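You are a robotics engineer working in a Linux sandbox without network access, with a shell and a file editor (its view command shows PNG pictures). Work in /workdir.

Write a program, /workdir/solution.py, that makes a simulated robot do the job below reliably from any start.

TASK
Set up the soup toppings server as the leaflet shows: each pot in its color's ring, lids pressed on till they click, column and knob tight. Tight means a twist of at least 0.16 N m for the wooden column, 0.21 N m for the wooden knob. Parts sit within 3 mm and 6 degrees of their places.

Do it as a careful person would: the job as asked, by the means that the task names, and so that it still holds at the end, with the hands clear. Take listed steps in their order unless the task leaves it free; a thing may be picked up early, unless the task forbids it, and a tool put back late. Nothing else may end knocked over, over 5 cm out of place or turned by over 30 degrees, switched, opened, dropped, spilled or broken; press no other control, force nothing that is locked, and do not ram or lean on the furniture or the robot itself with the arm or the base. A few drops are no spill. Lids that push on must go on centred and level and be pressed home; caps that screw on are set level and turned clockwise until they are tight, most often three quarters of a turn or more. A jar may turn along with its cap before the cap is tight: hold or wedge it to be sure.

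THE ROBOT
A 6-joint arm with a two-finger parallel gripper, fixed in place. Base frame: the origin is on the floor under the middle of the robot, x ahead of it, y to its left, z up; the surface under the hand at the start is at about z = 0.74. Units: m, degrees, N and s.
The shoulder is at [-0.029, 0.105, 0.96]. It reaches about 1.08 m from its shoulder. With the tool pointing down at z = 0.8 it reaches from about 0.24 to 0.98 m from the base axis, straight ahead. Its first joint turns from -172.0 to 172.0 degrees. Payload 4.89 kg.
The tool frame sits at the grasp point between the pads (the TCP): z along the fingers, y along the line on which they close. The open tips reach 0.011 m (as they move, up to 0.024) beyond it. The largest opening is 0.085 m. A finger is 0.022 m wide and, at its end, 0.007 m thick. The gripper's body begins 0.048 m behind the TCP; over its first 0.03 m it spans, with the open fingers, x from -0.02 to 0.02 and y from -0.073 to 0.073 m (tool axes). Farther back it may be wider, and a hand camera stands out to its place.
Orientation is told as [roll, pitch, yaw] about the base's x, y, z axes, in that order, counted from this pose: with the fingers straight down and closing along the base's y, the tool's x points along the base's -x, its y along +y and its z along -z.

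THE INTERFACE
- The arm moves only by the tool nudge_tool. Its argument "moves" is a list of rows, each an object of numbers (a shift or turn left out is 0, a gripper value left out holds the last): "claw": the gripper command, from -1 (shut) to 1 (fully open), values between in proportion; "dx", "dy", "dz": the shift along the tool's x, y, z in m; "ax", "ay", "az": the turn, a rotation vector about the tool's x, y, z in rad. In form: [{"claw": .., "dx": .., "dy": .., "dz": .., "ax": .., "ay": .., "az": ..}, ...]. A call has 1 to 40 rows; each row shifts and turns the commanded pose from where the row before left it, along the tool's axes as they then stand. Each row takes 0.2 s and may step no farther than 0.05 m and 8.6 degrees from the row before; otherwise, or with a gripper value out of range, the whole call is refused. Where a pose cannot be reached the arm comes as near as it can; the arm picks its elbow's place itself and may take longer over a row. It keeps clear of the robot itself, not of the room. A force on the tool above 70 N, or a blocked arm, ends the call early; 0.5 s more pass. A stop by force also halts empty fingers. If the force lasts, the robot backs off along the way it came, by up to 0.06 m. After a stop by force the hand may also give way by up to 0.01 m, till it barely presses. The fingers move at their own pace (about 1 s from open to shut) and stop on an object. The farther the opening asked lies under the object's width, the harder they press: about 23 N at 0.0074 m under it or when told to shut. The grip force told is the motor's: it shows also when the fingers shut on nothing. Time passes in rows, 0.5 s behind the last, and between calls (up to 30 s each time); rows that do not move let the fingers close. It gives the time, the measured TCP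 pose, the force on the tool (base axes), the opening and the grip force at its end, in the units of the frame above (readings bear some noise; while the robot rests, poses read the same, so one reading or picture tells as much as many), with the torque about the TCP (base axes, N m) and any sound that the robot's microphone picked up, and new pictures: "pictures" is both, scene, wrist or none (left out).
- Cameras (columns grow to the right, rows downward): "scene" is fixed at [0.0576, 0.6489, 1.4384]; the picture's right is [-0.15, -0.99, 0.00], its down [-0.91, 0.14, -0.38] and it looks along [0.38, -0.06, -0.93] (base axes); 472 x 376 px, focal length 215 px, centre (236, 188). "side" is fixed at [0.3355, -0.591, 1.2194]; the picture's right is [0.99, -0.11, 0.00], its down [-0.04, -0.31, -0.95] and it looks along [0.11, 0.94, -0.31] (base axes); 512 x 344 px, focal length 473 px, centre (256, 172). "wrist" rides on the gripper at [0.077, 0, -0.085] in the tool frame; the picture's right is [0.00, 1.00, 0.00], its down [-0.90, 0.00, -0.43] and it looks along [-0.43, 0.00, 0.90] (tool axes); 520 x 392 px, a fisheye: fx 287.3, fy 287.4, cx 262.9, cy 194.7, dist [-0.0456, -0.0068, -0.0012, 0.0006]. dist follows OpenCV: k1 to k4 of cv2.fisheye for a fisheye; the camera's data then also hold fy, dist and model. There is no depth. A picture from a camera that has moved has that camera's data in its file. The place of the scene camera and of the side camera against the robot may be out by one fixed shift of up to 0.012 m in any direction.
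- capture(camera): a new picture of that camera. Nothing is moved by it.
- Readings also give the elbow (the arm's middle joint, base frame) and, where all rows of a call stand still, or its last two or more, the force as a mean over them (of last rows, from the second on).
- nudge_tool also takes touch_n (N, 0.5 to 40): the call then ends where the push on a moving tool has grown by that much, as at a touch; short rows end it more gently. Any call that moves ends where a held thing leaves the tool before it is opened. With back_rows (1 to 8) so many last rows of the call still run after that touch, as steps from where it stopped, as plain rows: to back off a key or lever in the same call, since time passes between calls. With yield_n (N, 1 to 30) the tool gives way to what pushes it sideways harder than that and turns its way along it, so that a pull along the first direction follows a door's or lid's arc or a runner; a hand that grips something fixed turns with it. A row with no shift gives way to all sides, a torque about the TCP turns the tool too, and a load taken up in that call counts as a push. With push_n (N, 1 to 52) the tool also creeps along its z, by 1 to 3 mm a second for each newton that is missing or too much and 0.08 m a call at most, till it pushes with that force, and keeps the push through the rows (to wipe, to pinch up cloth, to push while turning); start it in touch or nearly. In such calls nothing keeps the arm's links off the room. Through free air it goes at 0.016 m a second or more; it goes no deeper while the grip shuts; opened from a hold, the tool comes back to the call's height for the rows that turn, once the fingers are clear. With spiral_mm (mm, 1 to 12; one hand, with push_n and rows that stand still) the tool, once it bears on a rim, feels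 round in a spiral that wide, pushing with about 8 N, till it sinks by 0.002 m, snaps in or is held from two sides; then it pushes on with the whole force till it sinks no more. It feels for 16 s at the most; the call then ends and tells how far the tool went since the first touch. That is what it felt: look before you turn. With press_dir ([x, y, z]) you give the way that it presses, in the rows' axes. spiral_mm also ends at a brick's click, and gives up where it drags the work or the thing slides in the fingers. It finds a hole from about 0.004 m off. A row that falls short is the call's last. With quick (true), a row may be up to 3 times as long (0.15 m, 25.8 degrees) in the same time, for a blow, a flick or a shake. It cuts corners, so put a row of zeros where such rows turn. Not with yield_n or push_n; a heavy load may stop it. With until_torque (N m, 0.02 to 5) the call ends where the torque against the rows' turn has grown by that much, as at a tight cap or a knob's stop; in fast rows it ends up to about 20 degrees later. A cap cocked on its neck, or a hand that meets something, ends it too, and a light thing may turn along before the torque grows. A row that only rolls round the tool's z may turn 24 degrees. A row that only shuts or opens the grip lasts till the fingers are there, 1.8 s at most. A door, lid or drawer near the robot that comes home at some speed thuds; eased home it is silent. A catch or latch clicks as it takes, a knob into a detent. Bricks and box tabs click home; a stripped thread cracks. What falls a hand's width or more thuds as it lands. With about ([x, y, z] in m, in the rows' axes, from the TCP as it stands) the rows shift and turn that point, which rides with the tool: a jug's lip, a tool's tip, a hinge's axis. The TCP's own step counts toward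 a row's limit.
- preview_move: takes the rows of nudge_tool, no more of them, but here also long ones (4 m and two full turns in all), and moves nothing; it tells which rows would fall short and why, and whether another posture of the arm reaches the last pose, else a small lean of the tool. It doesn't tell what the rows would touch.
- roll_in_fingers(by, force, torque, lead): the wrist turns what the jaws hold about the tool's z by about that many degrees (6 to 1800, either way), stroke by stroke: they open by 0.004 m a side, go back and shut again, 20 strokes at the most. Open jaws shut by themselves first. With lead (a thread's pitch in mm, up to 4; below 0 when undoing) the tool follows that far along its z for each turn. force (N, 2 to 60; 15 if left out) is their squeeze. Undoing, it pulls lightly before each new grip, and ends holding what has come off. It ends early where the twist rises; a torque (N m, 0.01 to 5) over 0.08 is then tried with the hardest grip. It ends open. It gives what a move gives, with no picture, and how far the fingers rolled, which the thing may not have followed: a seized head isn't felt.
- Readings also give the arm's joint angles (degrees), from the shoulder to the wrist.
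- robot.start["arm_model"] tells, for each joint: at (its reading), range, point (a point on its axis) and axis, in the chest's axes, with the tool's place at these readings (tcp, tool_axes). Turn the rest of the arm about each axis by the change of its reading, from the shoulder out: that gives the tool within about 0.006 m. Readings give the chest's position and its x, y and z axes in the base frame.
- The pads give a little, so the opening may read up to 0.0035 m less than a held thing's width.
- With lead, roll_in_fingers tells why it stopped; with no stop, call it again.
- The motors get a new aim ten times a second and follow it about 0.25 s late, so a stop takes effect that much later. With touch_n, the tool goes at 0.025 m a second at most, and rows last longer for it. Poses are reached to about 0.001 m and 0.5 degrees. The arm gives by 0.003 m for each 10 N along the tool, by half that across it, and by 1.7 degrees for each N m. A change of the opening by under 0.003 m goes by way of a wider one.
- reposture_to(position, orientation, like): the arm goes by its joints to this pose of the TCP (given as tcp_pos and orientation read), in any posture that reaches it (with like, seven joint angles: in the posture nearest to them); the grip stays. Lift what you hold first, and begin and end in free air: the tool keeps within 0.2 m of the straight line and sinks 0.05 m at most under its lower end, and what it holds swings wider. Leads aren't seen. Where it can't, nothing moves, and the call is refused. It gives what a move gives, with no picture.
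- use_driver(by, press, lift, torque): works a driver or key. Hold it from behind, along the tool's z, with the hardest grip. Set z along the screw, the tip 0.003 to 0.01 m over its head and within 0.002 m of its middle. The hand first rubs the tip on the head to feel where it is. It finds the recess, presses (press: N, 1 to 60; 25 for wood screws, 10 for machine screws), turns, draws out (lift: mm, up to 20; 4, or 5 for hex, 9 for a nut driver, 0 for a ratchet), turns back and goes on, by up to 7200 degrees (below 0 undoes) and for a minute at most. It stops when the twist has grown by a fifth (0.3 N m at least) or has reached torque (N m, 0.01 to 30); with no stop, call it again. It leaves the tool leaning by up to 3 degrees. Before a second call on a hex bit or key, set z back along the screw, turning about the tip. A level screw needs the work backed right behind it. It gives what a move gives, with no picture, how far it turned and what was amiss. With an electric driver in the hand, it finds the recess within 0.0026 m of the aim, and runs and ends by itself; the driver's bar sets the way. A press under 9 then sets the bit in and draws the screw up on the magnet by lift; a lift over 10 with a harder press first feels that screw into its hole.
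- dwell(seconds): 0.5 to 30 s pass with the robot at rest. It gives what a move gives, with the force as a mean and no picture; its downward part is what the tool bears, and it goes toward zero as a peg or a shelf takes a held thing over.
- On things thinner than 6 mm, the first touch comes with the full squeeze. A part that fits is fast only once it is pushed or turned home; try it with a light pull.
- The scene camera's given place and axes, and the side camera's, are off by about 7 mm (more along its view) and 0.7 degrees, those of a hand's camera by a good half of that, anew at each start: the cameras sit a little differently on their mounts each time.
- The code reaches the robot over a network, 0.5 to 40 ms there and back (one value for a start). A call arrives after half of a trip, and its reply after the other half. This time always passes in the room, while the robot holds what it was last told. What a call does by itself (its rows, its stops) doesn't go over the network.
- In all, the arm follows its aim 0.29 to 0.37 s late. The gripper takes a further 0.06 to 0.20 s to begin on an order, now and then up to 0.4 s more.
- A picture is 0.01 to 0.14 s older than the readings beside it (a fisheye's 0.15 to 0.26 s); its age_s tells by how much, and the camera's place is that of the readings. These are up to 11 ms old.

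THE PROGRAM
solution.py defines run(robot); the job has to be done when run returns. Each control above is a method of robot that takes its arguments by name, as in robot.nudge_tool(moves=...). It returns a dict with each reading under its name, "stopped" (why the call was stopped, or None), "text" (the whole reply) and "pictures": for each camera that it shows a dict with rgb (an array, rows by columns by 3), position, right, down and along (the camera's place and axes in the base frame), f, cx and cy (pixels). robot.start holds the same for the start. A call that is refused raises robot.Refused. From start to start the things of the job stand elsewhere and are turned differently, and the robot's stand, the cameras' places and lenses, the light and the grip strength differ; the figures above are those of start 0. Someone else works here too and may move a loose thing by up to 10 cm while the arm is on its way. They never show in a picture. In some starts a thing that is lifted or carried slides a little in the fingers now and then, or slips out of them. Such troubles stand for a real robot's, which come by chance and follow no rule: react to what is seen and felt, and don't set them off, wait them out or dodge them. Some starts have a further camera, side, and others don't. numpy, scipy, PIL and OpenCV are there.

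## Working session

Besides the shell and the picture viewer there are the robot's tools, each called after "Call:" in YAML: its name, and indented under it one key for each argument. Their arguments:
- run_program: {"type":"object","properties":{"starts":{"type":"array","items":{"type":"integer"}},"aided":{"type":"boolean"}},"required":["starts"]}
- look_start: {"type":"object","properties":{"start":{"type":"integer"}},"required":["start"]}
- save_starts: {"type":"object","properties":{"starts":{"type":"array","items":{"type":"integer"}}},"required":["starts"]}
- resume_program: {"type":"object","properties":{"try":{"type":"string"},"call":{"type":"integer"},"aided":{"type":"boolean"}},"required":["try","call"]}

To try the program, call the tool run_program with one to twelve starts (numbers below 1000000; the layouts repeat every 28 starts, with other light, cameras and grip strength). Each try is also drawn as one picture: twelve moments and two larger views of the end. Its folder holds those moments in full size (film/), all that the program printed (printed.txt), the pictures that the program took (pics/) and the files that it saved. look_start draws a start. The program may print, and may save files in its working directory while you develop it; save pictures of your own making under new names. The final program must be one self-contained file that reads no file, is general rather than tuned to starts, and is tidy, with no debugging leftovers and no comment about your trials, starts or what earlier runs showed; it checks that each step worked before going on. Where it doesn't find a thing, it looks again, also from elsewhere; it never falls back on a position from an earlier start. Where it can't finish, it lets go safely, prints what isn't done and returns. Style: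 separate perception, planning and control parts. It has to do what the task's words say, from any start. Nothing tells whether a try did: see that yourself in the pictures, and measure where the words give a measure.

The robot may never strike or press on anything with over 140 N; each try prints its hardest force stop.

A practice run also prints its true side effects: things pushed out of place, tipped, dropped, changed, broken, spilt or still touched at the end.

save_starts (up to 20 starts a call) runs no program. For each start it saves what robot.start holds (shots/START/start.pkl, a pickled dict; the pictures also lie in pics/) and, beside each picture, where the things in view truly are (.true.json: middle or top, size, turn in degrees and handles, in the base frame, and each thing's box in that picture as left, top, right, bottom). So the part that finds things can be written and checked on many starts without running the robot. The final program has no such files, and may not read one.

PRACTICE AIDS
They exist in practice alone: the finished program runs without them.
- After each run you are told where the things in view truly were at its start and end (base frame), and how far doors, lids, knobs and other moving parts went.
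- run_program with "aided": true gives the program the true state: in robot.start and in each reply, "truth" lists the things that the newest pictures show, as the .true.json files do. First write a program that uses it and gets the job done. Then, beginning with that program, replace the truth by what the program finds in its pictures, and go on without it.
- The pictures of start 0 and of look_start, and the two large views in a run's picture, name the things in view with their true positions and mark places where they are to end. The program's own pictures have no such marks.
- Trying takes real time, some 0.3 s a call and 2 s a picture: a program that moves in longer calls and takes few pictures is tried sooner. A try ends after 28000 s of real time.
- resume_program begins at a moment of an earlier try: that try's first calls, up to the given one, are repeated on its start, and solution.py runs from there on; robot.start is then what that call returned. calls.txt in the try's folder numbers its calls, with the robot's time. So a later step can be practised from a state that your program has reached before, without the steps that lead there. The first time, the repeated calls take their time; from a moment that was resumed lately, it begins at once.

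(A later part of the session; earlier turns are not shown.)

```bash
cd /workdir; n=$(grep -n "^# Control" solution.py | head -1 | cut -d: -f1); sed -n "$((n-1)),$((n+345))p" solution.py
```

```text
# ======================================================================================
# Control
# ======================================================================================

OUT_OF_REACH = "out of reach"


class Trouble(Exception):
    """A step did not work."""


class NoWay(Trouble):
    """The hand cannot get to where it is to go."""


class Dropped(Trouble):
    """The held part has left the fingers."""


class Arm:
    """Moves the tool, and keeps the newest readings."""

    MAX_ROWS = 40

    def __init__(self, robot):
        self.robot = robot
        self.kinematics = Kinematics(robot.start)
        self.reading = robot.start
        self.mount = np.eye(4)
        self.sounds = ""
        self.carrying = False

    @property
    def pose(self):
        axes = Rotation.from_euler("xyz", self.reading["orientation"], degrees=True).as_matrix()
        return frame(self.reading["tcp_pos"], axes) @ POINTING_DOWN

    @property
    def opening(self):
        return self.reading["gripper_width"]

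    @property
    def snapped(self):
        """Whether a lid has clicked since the sounds were last cleared."""
        return "snap" in self.sounds

    @property
    def stopped(self):
        """Why the last call ended early, or None."""
        return self.reading["stopped"] or (OUT_OF_REACH if OUT_OF_REACH in self.reading["text"] else None)

    def call(self, name, **arguments):
        """Runs one control; returns why it ended early, or None."""
        self.reading = getattr(self.robot, name)(**arguments)
        self.sounds += str(self.reading.get("heard") or "")
        if self.carrying and "left the tool" in (self.stopped or ""):
            raise Dropped("the part slipped out of the fingers")
        return self.stopped

    def run_rows(self, rows, **options):
        for first in range(0, len(rows), self.MAX_ROWS):
            if self.call("nudge_tool", moves=rows[first:first + self.MAX_ROWS], **options):
                break
        return self.stopped

    def move(self, *targets, step=0.045, twist=8.0, opening=None, rest=1, **options):
        """Goes from the measured pose through the targets, pausing at each."""
        rows = []
        for start, target in zip((self.pose, *targets), targets):
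            poses = self.kinematics.line(start, target, step, twist)
            for change in np.linalg.inv(poses[:-1]) @ poses[1:]:
                values = np.r_[place_of(change), Rotation.from_matrix(change[:3, :3]).as_rotvec()]
                rows.append(dict(zip(("dx", "dy", "dz", "ax", "ay", "az"), map(float, values))))
            rows += [{} for _ in range(rest)]
        if opening is not None:
            rows[0]["claw"] = self.claw(opening)
        return self.run_rows(rows, **options)

    def slide(self, offset, step=0.002, **options):
        """Shifts the tool along the base's axes, on top of whatever it presses with."""
        count = int(np.ceil(np.linalg.norm(offset) / step + 1e-9))
        row = dict(zip(("dx", "dy", "dz"), map(float, self.pose[:3, :3].T @ offset / count)))
        return self.run_rows([dict(row) for _ in range(count)], **options)

    def settle(self, target, point=(0, 0, 0), within=0.0004, **options):
        """Goes to the target, and corrects till a point of the tool stands over its place."""
        stopped = self.move(target, step=0.01, **options)
        for _ in range(6):
            error = apply(target, point) - apply(self.pose, point)
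            if stopped or (np.hypot(*error[:2]) < within and abs(error[2]) < 0.001):
                break
            stopped = self.slide(0.6 * error, **options)
        return stopped

    def roll(self, angle, pace=23.0, **options):
        """Rolls the tool about its z, by up to pace degrees a row; a positive angle screws in."""
        count = int(np.ceil(abs(angle) / pace + 1e-9))
        return self.run_rows([{"az": float(np.radians(angle / count))} for _ in range(count)], **options)

    @staticmethod
    def claw(opening):
        return float(np.clip(2 * opening / FULL_OPENING - 1, -1, 1))

    def set_opening(self, opening):
        self.run_rows([{"claw": self.claw(opening)}])
        return self.opening

    def force(self):
        """The mean force on the tool at rest."""
        self.call("dwell", seconds=0.8)
        return np.array(self.reading.get("mean force", self.reading["force"]), float)

    def twist(self, count):
        """The mean of so many readings of the torque against screwing in, the newest reading first."""
        values = [self.reading["ft_torque"][2]]
        while len(values) < count:
            self.call("dwell", seconds=0.5)
            values.append(self.reading["ft_torque"][2])
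        return float(np.mean(values))

    def view(self):
        """The hand camera's picture, once the arm has come to rest."""
        self.run_rows([{}], pictures="wrist")
        return View(self.reading["pictures"]["wrist"], self.pose, self.opening, self.mount)


# ======================================================================================
# Task: looking round
# ======================================================================================

SURVEY_HEIGHT = 1.06
# Distance from the robot, and bearing from the server's.
SURVEY_STOPS = [(0.45, -14), (0.45, -44), (0.68, -46), (0.80, -32), (0.80, -15),
                (0.80, 15), (0.80, 32), (0.68, 46), (0.45, 44), (0.45, 14)]
# Yaw from the server's bearing, pitch, roll and distance.
CALIBRATION_STOPS = [(-110, 10, 0, 0.29), (-50, 25, 0, 0.25), (0, -10, 0, 0.27), (0, 10, 20, 0.28),
                     (50, 25, 0, 0.30), (110, 10, -15, 0.26)]
SEARCH_STOPS = [(-120, -5, 0, 0.32), (-60, -8, 0, 0.32), (0, 15, 0, 0.36), (0, -12, 0, 0.32),
                (60, -8, 0, 0.32), (120, -5, 0, 0.32)]


class Lookout:
    """Takes the hand, with its camera, from place to place, and keeps the scene up to date."""

    def __init__(self, arm):
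        self.arm = arm
        self.scene = Scene(shift(*arm.pose[:2, 3], TABLE_GUESS + SLAB_HEIGHT))
        self.planner = Planner(arm.kinematics, self.scene)
        self.held = self.hold = None    # the part in the hand, and its pose in the tool frame
        self.sight = None               # the line of sight to a held spoon's foot

    def note_hold(self, part=None, hold=None):
        self.held, self.hold, self.sight, self.arm.carrying = part, hold, None, part is not None

    def bearing_of(self, point):
        return bearing(point - self.arm.kinematics.origin)

    def travel(self, goal, opening=None):
        """Goes to the goal by a clear way; the last leg starts afresh from the measured pose."""
        arm, widest = self.arm, max(self.arm.opening, opening or 0.0)
        for _ in range(3):
            corners = self.planner.route(arm.pose, goal, widest, self.held, self.hold)
            if corners is None:
                break
            corners = [pose for pose, before in zip(corners, [arm.pose] + corners)
                       if not np.allclose(pose, before, atol=1e-4)] or [goal]
            stopped = len(corners) > 1 and arm.move(*corners[:-1], opening=opening)
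            stopped = stopped or arm.move(goal, step=0.035, opening=opening)
            if self.held and arm.opening < 0.35 * HANDLING[self.held.kind].width:
                raise Dropped("the fingers are empty")
            if not stopped:
                return
            if stopped != OUT_OF_REACH:
                raise Trouble(f"the hand was stopped on its way: {stopped}")
            easier = self.planner.easier_pose(arm.pose, widest, self.held, self.hold)
            if easier is not None:
                arm.move(easier, step=0.02)
        raise NoWay("no clear way for the hand")

    def look_from(self, pose, opening=None):
        self.travel(pose, opening)
        return self.arm.view()

    def look_round(self, poses):
        """Views from those of the poses that the hand can get to."""
        views = []
        for pose in poses:
            with contextlib.suppress(NoWay):
                views.append(self.look_from(pose, None if self.held else FULL_OPENING))
        return views

    def look_at(self, point, stops, part=None):
        """Views of the point; each stop is a yaw from its bearing, a pitch, a roll and a distance."""
        poses = [self.planner.viewpoint(point, self.bearing_of(point) + yaw, *rest, part) for yaw, *rest in stops]
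        return self.look_round(pose for pose in poses if pose is not None)

    def high_pose(self, distance, direction, yaw=0.0, height=SURVEY_HEIGHT):
        xy = (self.arm.kinematics.origin + distance * heading(direction))[:2]
        return tool_pose((*xy, height), direction + yaw)

    def sweep(self, yaw=0.0, height=SURVEY_HEIGHT):
        """Views of the whole table."""
        middle = self.bearing_of(place_of(self.scene.server))
        poses = [self.high_pose(distance, middle + aside, yaw, height) for distance, aside in SURVEY_STOPS]
        return self.look_round(pose for pose in poses if self.planner.is_free(pose, FULL_OPENING))

    def sweeps(self):
        """Ever new sets of views of the table, lower than the first and from other sides."""
        for yaw, height in ((35, 0.96), (-35, 0.98), (0, 0.93)):
            yield self.sweep(yaw, height)

    def spot_server(self, guess):
        """The server's rough pose, sought from high up: first where it is guessed, then farther round."""
        for aside, distance in ((0, 0.5), (0, 0.62), (-30, 0.5), (30, 0.5), (60, 0.5), (-60, 0.5)):
            view = self.look_from(self.high_pose(distance, self.bearing_of(guess) + aside))
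            pose, score = find_server(view, self.scene.table)
            if score > 0.15:
                return pose
        raise Trouble("the server is not to be seen")

    def survey(self):
        """Finds the server, the leaflet, the table's edges and the parts, and fits the hand camera's mount."""
        arm, scene = self.arm, self.scene
        guess, _ = find_server(View(arm.robot.start["pictures"]["scene"]), TABLE_GUESS)
        arm.move(raised(arm.pose, max(SURVEY_HEIGHT - arm.pose[2, 3], 0)), opening=FULL_OPENING)
        scene.server = self.spot_server(place_of(arm.pose if guess is None else guess))
        views = self.sweep()
        facing = self.bearing_of(place_of(scene.server))
        scene.leaflet = find_leaflet(views, scene.server, facing)
        scene.table_top = find_table_top(views, scene.leaflet)
        scene.server = fit_server(scene.server, showing(views, scene.server), ())
        views += self.look_at(place_of(scene.server), CALIBRATION_STOPS)
        scene.server, arm.mount = calibrate(scene.server, showing(views, scene.server))
        for view in views:
            view.mount = arm.mount
        scene.leaflet = find_leaflet(views, scene.server, facing)
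        self.add_parts(views)
        # An edge of the table or of a board can pass for a lying part, so one sweep is not enough to tell.
        scene.parts = [part for part in scene.parts if not part.lying]
        self.seek(set(COUNTS), views)

    def add_parts(self, views):
        """Looks in the views for the parts that are not yet known."""
        scene = self.scene
        plan = Plan(place_of(scene.server), 0.72)
        for kind, count in scene.missing().items():
            scene.parts += detect(kind, views, plan, scene, count)
            if kind == "pot":
                name_colours(scene)

    def seek(self, kinds, views=()):
        """Sweeps the table till all the parts of these kinds are known; returns whether they are."""
        sweeps = self.sweeps()
        while kinds & self.scene.missing().keys():
            more = next(sweeps, None)
            if more is None:
                return False
            self.add_parts([*views, *more])
        return True

    def need_all(self, kind):
        if not self.seek({kind}):
            raise Trouble(f"a {kind} is not to be seen")

    def guesses(self, part, near):
        """Where a lost part may be: round the given place, then round the server, then on the whole table."""
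        scene, server = self.scene, place_of(self.scene.server)
        for spot in [near, server][:1 + (flat_distance(near, server) > 0.05)]:
            views = self.look_at(np.r_[spot[:2], server[2]], SEARCH_STOPS)
            yield from whereabouts(part, views, Plan(spot, 0.28), scene)[:2]
            yield from perches(part, views, spot, scene)[:3]
        for views in self.sweeps():
            yield from whereabouts(part, views, Plan(server, 0.72), scene)[:3]

    def search(self, part, near):
        """Finds a part anew that is not where it was."""
        for guess in self.guesses(part, near):
            part.pose, part.views, part.strayed = guess.pose, guess.views, True
            part.in_holder, part.perched = guess.in_holder, guess.perched
            if self.confirm(part, self.close_views(part)):
                return
        raise Trouble(f"the {part.name} is not to be seen")

    def close_views(self, part):
        """Views of the part from close by; of one that has fallen, from all round."""
        if not (part.lying or part.perched):
            return self.look_at(part.middle, [(-45, -5, 0, 0.2), (30, -5, 0, 0.2)], part)
        lengthways = wrap(bearing(part.pose[:3, 2]) - self.bearing_of(part.middle), 180)
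        yaws = sorted((wrap(lengthways + aside) for aside in (-40, 40, 180)), key=abs, reverse=True)
        return self.look_at(part.middle, [(yaw, -15, 0, 0.19) for yaw in yaws], part)

    def confirm(self, part, views):
        """Whether close views show the part about where it is thought to be; if so, it is measured in them."""
        views = [view for view in views if share_in_sight(part.body, part.pose, [view], self.scene.solids(part)) > 0.4]
        seen = examine(part, views, self.scene) if views else None
        if seen is None:
            return False
        part.pose, part.views, part.match = seen.pose, seen.views, seen.match
        if part.kind == "pot" and not part.lying:
            part.pose, _ = read_label(part, part.views, self.scene.solids(part))
        if part.kind != "spoon":
            return True
        if part.in_holder:
            pose, match = read_bowl(part, views, play=0.0009)
            part.pose = frame(place_of(part.pose), pose[:3, :3])
        else:
            part.pose, match = measure_fallen_spoon(part, views, self.scene)
        if match > BOWL_MATCH or (part.in_holder and self.check_spoon(part)):
            return True
        self.scene.vacate(part)
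        return False

    def check_spoon(self, spoon):
        """Whether pictures show the bowl where the spoon stands; if so, its pose is turned as they show it."""
        edgeways = wrap(yaw_of(spoon.pose) - self.bearing_of(spoon.middle), 180)
        for stops in ([(edgeways, 17), (edgeways, -8)], [(-45, -5), (30, -5)], [(-15, -15), (70, 5)]):
            views = self.look_at(apply(spoon.pose, BOWL.centre), [(yaw, pitch, 0, 0.17) for yaw, pitch in stops])
            pose, spoon.match = read_bowl(spoon, views, play=0.0027)
            if spoon.match > BOWL_MATCH:
                spoon.pose = frame(place_of(spoon.pose), pose[:3, :3])
                return True
        spoon.match = 0.0
        return False

    def check_server(self, view):
        """Whether the view shows the server where it was; if not, it is measured anew from several sides."""
        scene = self.scene

        def others():
            return [solid for part in scene.parts if part.placed for solid in solids_of(part.body, part.pose)]

        if server_is_at(scene.server, [view], others() + solids_of(self.held.body, self.arm.pose @ self.hold)):
            return True
        for spot in (lambda _: scene.server, self.spot_server):
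            scene.move_server(spot(place_of(scene.server)))
            views = self.look_at(place_of(scene.server), [(yaw, 5, 0, 0.34) for yaw in (-100, -35, 35, 100)])
            pose = fit_server(scene.server, views, others())
            if server_is_at(pose, views, others()):
                scene.move_server(pose)
                return False
        raise Trouble("the server is not to be seen")


# ======================================================================================
# Task: handling the parts
# ======================================================================================
```

```bash
cd /workdir; n=$(grep -n "^# Control" solution.py | head -1 | cut -d: -f1); sed -n "$((n+346)),\$p" solution.py
```

```text
# Where a part is tried, one place after the other, if it does not go in at once; in units of its play.
SEARCH_PATTERN = [np.zeros(3)] + [r * heading(a) for r, first in ((1, 0), (2, 30))
                                  for a in first + np.array([0, 180, 60, 240, 120, 300])]
# A held spoon is looked at against several backgrounds, with the tool shifted like this.
SIGHTING_STOPS = [shift(y=0.02, z=-0.02), shift(y=-0.02, z=-0.008)]


class Fitter(Lookout):
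    """Takes a part, sets it in its place, and makes sure that it sits there."""

    ATTEMPTS = 6

    def install(self, part, seat_in_server):
        """Brings the part to its seat, which is given in the server's frame."""
        for _ in range(self.ATTEMPTS):
            try:
                turned = self.pick_up(part, self.scene.server @ seat_in_server)
                if not self.set_in(seat_in_server @ turned):
                    print(f"The {part.name} does not go in; taking it anew.")
                    self.put_aside()
                elif (part.kind == "lid" and self.arm.snapped) or self.check_seated(part):
                    return
                else:
                    print(f"The {part.name} does not sit right; taking it again.")
            except Dropped:
                print(f"The {part.name} slipped out of the fingers; looking for it.")
                self.find_dropped(part, self.scene.server @ seat_in_server)
        raise Trouble(f"the {part.name} does not stay in its place")

    def find_dropped(self, part, seat):
        """Finds the part that has left the fingers; it may have come down on its seat, or back into its holder."""
        last, holders = place_of(self.arm.pose @ self.hold), self.scene.holders
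        way_back = place_of(part.pose) - last
        self.note_hold()
        self.arm.set_opening(HANDLING[part.kind].release)
        self.withdraw()
        if flat_distance(last, place_of(seat)) < 0.01:
            part.pose = raised(seat, HANDLING[part.kind].thread)
            # From right above, an empty ring can pass for a pot.
            if self.check_seated(part) and (part.kind != "pot" or self.confirm(part, self.close_views(part))):
                part.placed = False
                return
        if part.kind == "spoon" and holders and flat_distance(last, place_of(holders[-1])) < 0.03:
            part.pose, part.in_holder = holders.pop(), True
        else:
            # The hand has gone on a little since the part fell.
            part.pose = shift(*last[:2], self.scene.table)
            self.search(part, last + unit(way_back) * min(np.linalg.norm(way_back), 0.05))

    def pick_up(self, part, seat):
        """Takes the part so that it can go to its seat; returns how it will be turned there.

        Where no grip does that, the part is first stood or laid on a clearing, or else drawn into the open.
        """
        searched, futile = False, []
        for _ in range(8):
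            shunned = []
            grip = self.take(part, seat, "seat", shunned)
            if grip:
                return grip.turn
            if self.move_to_clearing(part, shunned):
                continue
            if shunned and part.lying:
                # What stops the fingers runs alongside the part, so drawing it lengthways is no use.
                futile += [part.pose[:3, 2], -part.pose[:3, 2]]
            if not searched:
                self.search(part, part.middle)
                searched = True
            elif not self.drag(part, futile):
                break
        raise Trouble(f"the {part.name} cannot be gripped where it is")

    def move_to_clearing(self, part, shunned):
        """Stands the part on a clearing, or else lays it there; returns whether it could be gripped for that."""
        for purpose in ("stand", *LAYINGS):
            clearing = self.planner.choose_clearing(part, purpose)
            grip = self.take(part, clearing, purpose, shunned)
            if grip:
                self.set_down(clearing, grip.turn)
                return True
        return False

    def drag(self, part, futile):
        """Draws the part along under the shut fingertips, and finds it anew; returns whether there was a way to.

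        The way is added to futile if the part has not come along, else the way back.
        """
        arm, plan = self.arm, None if part.in_holder else self.planner.choose_drag(part, futile)
        if plan is None:
            return False
        (tool, way), before = plan, part.middle
        self.travel(tool @ shift(z=-STANDOFF), 0.0)
        if not arm.move(raised(tool, 0.008), step=0.005, touch_n=3):
            arm.slide(-(tool[2, 3] - self.scene.table) * UP, touch_n=2)
        press = dict(push_n=4, press_dir=(-arm.pose[2, :3]).tolist())
        arm.run_rows([{} for _ in range(5)], **press)
        arm.slide(way, step=0.003, touch_n=10, **press)
        arm.slide(0.004 * UP)
        self.withdraw()
        part.pose = moved(part.pose, way)
        self.search(part, part.middle)
        futile.append(way if flat_distance(part.middle, before) < np.linalg.norm(way) / 3 else -way)
        return True

    def take(self, part, seat, purpose, shunned):
        """Grips and lifts the part; returns the grip, or None if none suits the seat or gets a hold.

        The tool poses at which the fingers get no hold are added to shunned.
        """
        misses = 0
        for _ in range(self.ATTEMPTS):
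            grip = self.planner.choose_grip(part, seat, self.arm.pose, shunned, purpose)
            if grip and not self.inspect(part, grip):
                print(f"The {part.name} is not where it was; looking for it.")
                self.search(part, part.middle)
                continue
            grip = self.planner.choose_grip(part, seat, self.arm.pose, shunned, purpose)
            if not grip:
                break
            if self.grasp(part, part.pose @ grip.tool, grip.opening, handling_of(part, purpose).width):
                self.note_taken(part, grip)
                if not (purpose == "seat" and self.is_on_thread(seat)):
                    self.arm.move(raised(self.arm.pose, HANDLING[part.kind].lift), step=0.012)
                return grip
            shunned.append(part.pose @ grip.tool)
            misses += 1
            if misses == 2:
                break
        return None

    def inspect(self, part, grip):
        """Measures the part from close by, on the way to the grip; returns whether it is still there."""
        if part.kind == "spoon" and not (part.in_holder or part.lying or part.perched):
            return self.check_spoon(part)
        approach = part.pose @ grip.tool @ shift(z=-STANDOFF)
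        if part.kind == "spoon" or part.lying or part.perched or angle_between(approach[:3, 2], -UP) > 52:
            views = self.close_views(part)
        else:
            poses = self.planner.beside(approach, grip.opening, self.arm.pose), approach
            wide = max(grip.opening, 0.06)
            views = [self.look_from(pose, wide if self.planner.is_free(pose, wide) else grip.opening)
                     for pose in poses if pose is not None]
        return self.confirm(part, views)

    def grasp(self, part, tool, opening, width):
        """Goes down to the tool pose and shuts the fingers; returns whether they hold the part, which is so wide."""
        arm, approach = self.arm, tool @ shift(z=-STANDOFF)
        self.travel(approach, opening)
        if not arm.move(tool @ shift(z=-0.005), step=0.005, touch_n=3):
            arm.settle(tool, within=0.0009, touch_n=4)
        if np.linalg.norm(place_of(arm.pose) - place_of(tool)) < (0.004 if part.lying else 0.0022):
            # A lying spoon is so thin that the fingertips must go right down to what it lies on.
            if part.lying and part.kind == "spoon" and arm.slide(-0.004 * UP, step=0.001, touch_n=2):
                arm.slide(0.001 * UP)
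            if -0.004 < arm.set_opening(0) - width < 0.003:
                return True
            arm.set_opening(opening)
        arm.move(approach, step=0.015)
        return False

    def note_taken(self, part, grip):
        """Notes how the part sits in the fingers, which have centred it."""
        off = apply(inverse(self.arm.pose), place_of(part.pose @ grip.tool))
        self.note_hold(part, moved(inverse(grip.tool), off * (1, 0, 1)))
        self.scene.vacate(part)

    def is_on_thread(self, seat):
        """Whether the held part is one that screws on, and stands on its stud."""
        handling = HANDLING[self.held.kind]
        near = flat_distance(place_of(self.arm.pose @ self.hold), place_of(seat)) < 0.005
        return handling.tight > 0 and near and self.gap_over(seat) < handling.entry

    def hover(self, seat):
        """Brings the held part over the seat and measures how it sits in the fingers; returns the view."""
        over = raised(seat, HANDLING[self.held.kind].hover) @ inverse(self.hold)
        hanging = self.held.kind == "spoon" and tilt_of(seat) < 45
        asides = [over @ aside for aside in SIGHTING_STOPS if hanging and shows_handle(self.hold)]
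        views = [self.look_from(pose) for pose in [*filter(self.arm.kinematics.reaches, asides), over]]
        if hanging:
            self.hold, self.sight = measure_spoon_hold(self.hold, views)
        elif self.held.kind != "spoon":
            self.hold = measure_hold(self.held, self.hold, views[-1])
        return views[-1]

    def gap_over(self, seat):
        return (self.arm.pose @ self.hold)[2, 3] - seat[2, 3]

    def sink(self, seat, force=3.0):
        """Lowers the held part till it meets something; returns how far over the seat it then is."""
        self.arm.slide(-(max(self.gap_over(seat), 0) + 0.002 + 0.0004 * force) * UP, touch_n=force)
        return self.gap_over(seat)

    def aim_at(self, seat, height):
        self.arm.settle(raised(seat, height) @ inverse(self.hold), point=place_of(self.hold), touch_n=5)

    def set_down(self, clearing, turned):
        """Sets the held part down on a free place or into an empty holder, turned as given."""
        part, place = self.held, clearing @ turned
        others = [holder for holder in self.scene.holders if holder is not clearing]
        self.hover(place)
        if len(others) == len(self.scene.holders):
            self.aim_at(place, 0.005 + HANDLING[part.kind].slack * place[2, 2])
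            self.sink(place)
        elif self.insert(place):
            self.scene.holders, part.in_holder = others, True
        else:
            self.arm.move(raised(self.arm.pose, HANDLING[part.kind].lift), step=0.012)
            self.put_aside("lay")
            return
        self.let_go(place)
        if part.lying or (part.kind == "spoon" and not part.in_holder):
            part.pose = clearing
            self.search(part, place_of(clearing))

    def put_aside(self, purpose="stand"):
        """Sets the held part down on a free place."""
        clearing = self.planner.choose_clearing(self.held, purpose)
        turned = self.planner.choose_turn(self.held, self.hold, raised(clearing, 0.01))
        if turned is None:
            raise Trouble(f"there is no place to set the {self.held.name} down")
        self.set_down(clearing, turned)

    def let_go(self, pose):
        """Opens the fingers and draws the hand back; the part is left at the given pose."""
        part = self.held
        part.pose = pose
        self.note_hold()
        self.arm.set_opening(max(HANDLING[part.kind].release, self.arm.opening + 0.007))
        self.withdraw()

    def withdraw(self):
        clear = self.arm.pose @ shift(z=-STANDOFF)
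        if self.arm.move(clear, step=0.018):
            self.arm.move(clear, step=0.018)

    def set_in(self, seat_in_server):
        """Sets the held part into its seat, fastens it as it needs, and lets go; returns whether it went in."""
        part, handling = self.held, HANDLING[self.held.kind]
        if not (self.is_on_thread(self.scene.server @ seat_in_server) or self.bring_in(seat_in_server)):
            return False
        seat = part.pose = self.scene.server @ seat_in_server
        if handling.tight:
            self.screw_down(seat)
        if part.kind == "lid" and not self.arm.snapped:
            self.sink(seat, force=12.0)
        self.let_go(seat)
        if part.kind == "lid":
            self.press_home(part)
        part.placed = True
        return True

    def bring_in(self, seat_in_server):
        """Takes the held part to its seat, wherever the server now stands, and into it; returns whether it is in."""
        for _ in range(2):
            if not self.check_server(self.hover(self.scene.server @ seat_in_server)):
                self.hover(self.scene.server @ seat_in_server)
            if self.insert(self.scene.server @ seat_in_server):
                return True
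            self.arm.move(raised(self.arm.pose, HOVER + HANDLING[self.held.kind].slack), step=0.012)
        return False

    def insert(self, seat):
        """Lowers the held part into its seat, feeling for the way in; returns whether it got there."""
        arm, handling = self.arm, HANDLING[self.held.kind]
        arm.sounds, gap = "", handling.entry + handling.slack
        for offset in SEARCH_PATTERN[:self.sight is not None] + SEARCH_PATTERN:
            self.aim_at(moved(seat, handling.play * offset), max(gap, handling.entry) + 0.003)
            unloaded = arm.force()
            gap = self.sink(seat, handling.push)
            if gap > handling.entry - handling.bite and handling.tight:
                arm.run_rows([{}, {}, {}], push_n=8, spiral_mm=3)
                gap = self.gap_over(seat)
                if gap > handling.entry - handling.bite and self.thread_holds(unloaded):
                    return True
            if gap < handling.entry - handling.bite:
                break
            # The rim tells how far the part has slid down, but for the depth of its chamfer.
            self.hold = swung_onto(self.hold, self.sight, gap - handling.entry, gap - handling.entry + 0.003)
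            arm.slide(0.004 * UP)
        else:
            return False
        for _ in range(6):
            if gap < handling.thread + 0.0013 or arm.snapped:
                break
            aside = (arm.force() - unloaded) * (1, 1, 0)
            arm.slide(0.0003 * aside * min(1.0, 3.0 / np.linalg.norm(aside)) + 0.0005 * UP)
            gap = self.sink(seat)
        return gap < handling.thread + 0.003 or arm.snapped or handling.tight > 0 or self.is_well_in(seat)

    def is_well_in(self, seat):
        """Whether the held part, which has met something early, is so far in that it may be let go."""
        handling = HANDLING[self.held.kind]
        if self.held.kind == "spoon":
            return True
        self.hold = measure_hold(self.held, self.hold, self.arm.view())
        pose = self.arm.pose @ self.hold
        return (self.gap_over(seat) < handling.entry - handling.bite and tilt_of(pose) < 6
                and flat_distance(place_of(pose), place_of(seat)) < 0.003)

    def thread_holds(self, unloaded):
        """Whether the thread has taken the part that is pressed onto it; that is tried with a light pull."""
        self.arm.slide(0.005 * UP, step=0.001)
        if (self.arm.force() - unloaded)[2] > -4:
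            return False
        self.arm.slide(-0.003 * UP, step=0.001)
        return True

    def press_home(self, lid):
        """Unless the lid has clicked, presses it with both fingertips on its rim till it does."""
        arm, opening = self.arm, 0.04
        tips = shift(z=lid.shape.height) @ POINTING_DOWN @ shift(z=-fingertip_reach(opening))
        tools = [tool for tool in lid.pose @ TURNS @ tips if arm.kinematics.reaches(raised(tool, 0.03))]
        nearest = sorted(tools, key=lambda tool: abs(arm.kinematics.roll(tool) - arm.kinematics.roll(arm.pose)))
        for tool, force in zip(nearest[::12], (25, 32, 38)):
            if arm.snapped:
                return
            self.travel(raised(tool, 0.03), opening)
            arm.settle(raised(tool, 0.013), within=0.001)
            arm.slide(-(0.016 + 0.0004 * force) * UP, touch_n=force)
            self.withdraw()
        if not arm.snapped:
            print("A lid was pressed hard but no click was heard.")

    def check_seated(self, part):
        """Whether pictures show the part on its seat; if it sits higher or aslant, its pose is the measured one."""
        if part.kind == "spoon":
            part.placed = self.check_spoon(part)
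            return part.placed
        seat, others = part.pose, self.scene.solids(part)
        part.views = [self.arm.view()]
        for stops in ([(40, -10, 0, 0.24)], [(-40, -10, 0, 0.24)], []):
            pose, match = measure_seated(part, seat, part.views, others)
            off = place_of(pose) - place_of(seat)
            upright = part.kind != "pot" or not part.strayed or roughness(pose, part.views[:1], []) >= ROUGH
            if upright and match > LOOKS[part.kind].match and np.hypot(*off[:2]) < 0.0028 and off[2] < 0.0018:
                return True
            part.views += self.look_at(part.middle, stops)
        seen = measure(part, part.views, self.scene, part)
        if seen.lowest > seat[2, 3] - 0.003:
            part.pose = seen.pose
        part.placed = False
        return False

    def regrip(self, part, angle):
        """Takes the standing part anew, upright, so that the hand can roll by as much of the angle as may be."""
        arm = self.arm
        tool = self.planner.choose_stroke(part, angle)
        arm.set_opening(HANDLING[part.kind].width + 0.014)
        arm.roll(arm.kinematics.roll(tool) - arm.kinematics.roll(arm.pose))
        arm.settle(tool, within=0.0005)
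        unloaded = arm.twist(2)
        if abs(arm.set_opening(0) - HANDLING[part.kind].width) > 0.004:
            raise Trouble(f"the fingers get no hold on the {part.name}")
        self.hold = inverse(arm.pose) @ part.pose
        return unloaded

    def screw_down(self, seat):
        """Turns the held part down its thread, stroke by stroke, and then tight."""
        arm, part, handling = self.arm, self.held, HANDLING[self.held.kind]
        turned, stops = 0.0, 0
        for stroke in range(14):
            part.pose = raised(seat, max(handling.thread - turned / 360 * THREAD_PITCH, 0))
            if stroke or angle_between(arm.pose[:3, 2], -UP) > 2:
                self.regrip(part, 360)
                arm.slide(-THREAD_PITCH * UP)
            before = arm.kinematics.roll(arm.pose)
            stops = stops + 1 if arm.roll(self.planner.roll_room(part, arm.pose, 360), until_torque=0.1) else 0
            turned += arm.kinematics.roll(arm.pose) - before
            if stops > (0 if turned > 0.5 * 360 * handling.thread / THREAD_PITCH else 2):
                part.pose = seat
                if self.tighten(part):
                    return
        raise Trouble(f"the {part.name} does not get tight")

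    def tighten(self, part):
        """Twists in small steps till the wrist feels well over the twist that makes the part tight."""
        arm, tight = self.arm, HANDLING[part.kind].tight
        unloaded, twists, most = self.regrip(part, 180), [0.0, 0.0], 0.0
        arm.roll(90, pace=3, until_torque=tight)
        while most < 1.6 * tight and len(twists) < 32:
            arm.roll(2.5)
            twists.append(arm.twist(1) - unloaded)
            most = max(most, np.mean(twists[-3:]))
        print(f"The {part.name} took a twist of {most:.2f} N m.")
        return most > tight + 0.05

    def label_error(self, pot, ring):
        """Measures where the pot stands in its ring; returns by how much its label is turned from the leaflet's way."""
        seat, others = self.scene.server @ ring, self.scene.solids(pot)
        ahead = yaw_of(seat) + 90 - self.bearing_of(pot.middle)
        for asides in ((-55, 55), (180,), (0,)):
            yaws = sorted((wrap(ahead + aside) for aside in asides), key=abs)
            pot.views += self.look_at(pot.middle, [(yaw, -15, 0, 0.2) for yaw in yaws])
            pose, _ = measure_seated(pot, seat, pot.views, others, rise=0.0)
            offset = place_of(pose) - place_of(seat)
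            pot.pose = moved(seat, offset * min(0.7, RING_PLAY / (np.linalg.norm(offset) + 1e-9)))
            pose, margin = read_label(pot, pot.views, others)
            if margin > 8:
                break
        pot.views = []
        return wrap(yaw_of(pose) - yaw_of(seat)) if margin > 1 else 0.0

    def turn_back(self, part, angle, width):
        """Turns a seated part clockwise where it stands, by as much of the angle as the hand can."""
        tool = self.planner.choose_stroke(part, angle)
        if self.grasp(part, tool, width + 0.0105, width):
            angle = self.planner.roll_room(part, tool, angle)
            self.arm.roll(angle, pace=10)
            self.arm.set_opening(HANDLING[part.kind].release)
            self.withdraw()
            part.pose = part.pose @ turn("z", -angle)

    def face_ahead(self, part, seat_in_server):
        """Turns a pot or a spoon on its seat till its label or its bowl faces the way that the leaflet shows."""
        for _ in range(4):
            if part.kind == "pot":
                error, width = self.label_error(part, seat_in_server), HANDLING["pot"].width
            else:
                error, width = wrap(yaw_of(part.pose) - yaw_of(self.scene.server)), BOWL_THICKNESS
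            if abs(error) < 3.2:
                return
            self.turn_back(part, error, width)
            if not self.check_seated(part):
                self.install(part, seat_in_server)


# ======================================================================================
# Task: the leaflet's steps
# ======================================================================================

class Assembly(Fitter):
    """The steps of the leaflet, in its order."""

    def easiest(self, kind, seat_of):
        """Of the loose parts of this kind, the one that can be gripped best."""
        def cost(part):
            grip = self.planner.choose_grip(part, self.scene.server @ seat_of(part), self.arm.pose)
            return grip.cost if grip else np.inf

        self.need_all(kind)
        return min(self.scene.loose(kind), key=cost)

    def set_pots(self):
        def ring_of(pot):
            return RING_PLACES[list(HUES).index(pot.colour)]

        for _ in range(COUNTS["pot"]):
            pot = self.easiest("pot", ring_of)
            self.install(pot, ring_of(pot))
            self.face_ahead(pot, ring_of(pot))

    def press_on_lids(self):
        for pot in self.scene.all_of("pot"):
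            seat = inverse(self.scene.server) @ raised(pot.pose, LID_SEAT)
            self.install(self.easiest("lid", lambda _: seat), seat)

    def stack(self, kind):
        self.need_all(kind)
        self.install(self.scene.all_of(kind)[0], shift(z=STACK_SEATS[kind]))

    def set_spoons(self):
        for socket in SOCKET_PLACES:
            spoon = self.easiest("spoon", lambda _: socket)
            self.install(spoon, socket)
            self.face_ahead(spoon, socket)

    def steps(self):
        return [("finding the parts", self.survey),
                ("the pots in their rings", self.set_pots),
                ("the lids on the pots", self.press_on_lids),
                ("the column", lambda: self.stack("column")),
                ("the dish", lambda: self.stack("dish")),
                ("the knob", lambda: self.stack("knob")),
                ("the spoons in their sockets", self.set_spoons)]

    def stand_clear(self):
        """Sets down whatever is in the hand, and takes the hand up and away from the server."""
        try:
            if self.held and not self.is_on_thread(self.held.pose):
                self.put_aside()
        except Trouble:
            self.arm.carrying = False
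            self.sink(shift(z=self.scene.table))
        if self.held:
            self.let_go(self.arm.pose @ self.hold)
        self.travel(self.high_pose(0.42, self.bearing_of(place_of(self.scene.server))))


def run(robot):
    job = Assembly(Arm(robot))
    steps = job.steps()
    for done, (name, step) in enumerate(steps):
        try:
            step()
        except (Trouble, robot.Refused) as trouble:
            print(f"Stopped: {trouble}. Not done: {', '.join(name for name, _ in steps[done:])}.")
            break
        print(f"Done: {name}.")
    try:
        job.stand_clear()
    except (Trouble, robot.Refused) as trouble:
        print(f"The hand could not be taken clear: {trouble}.")
```

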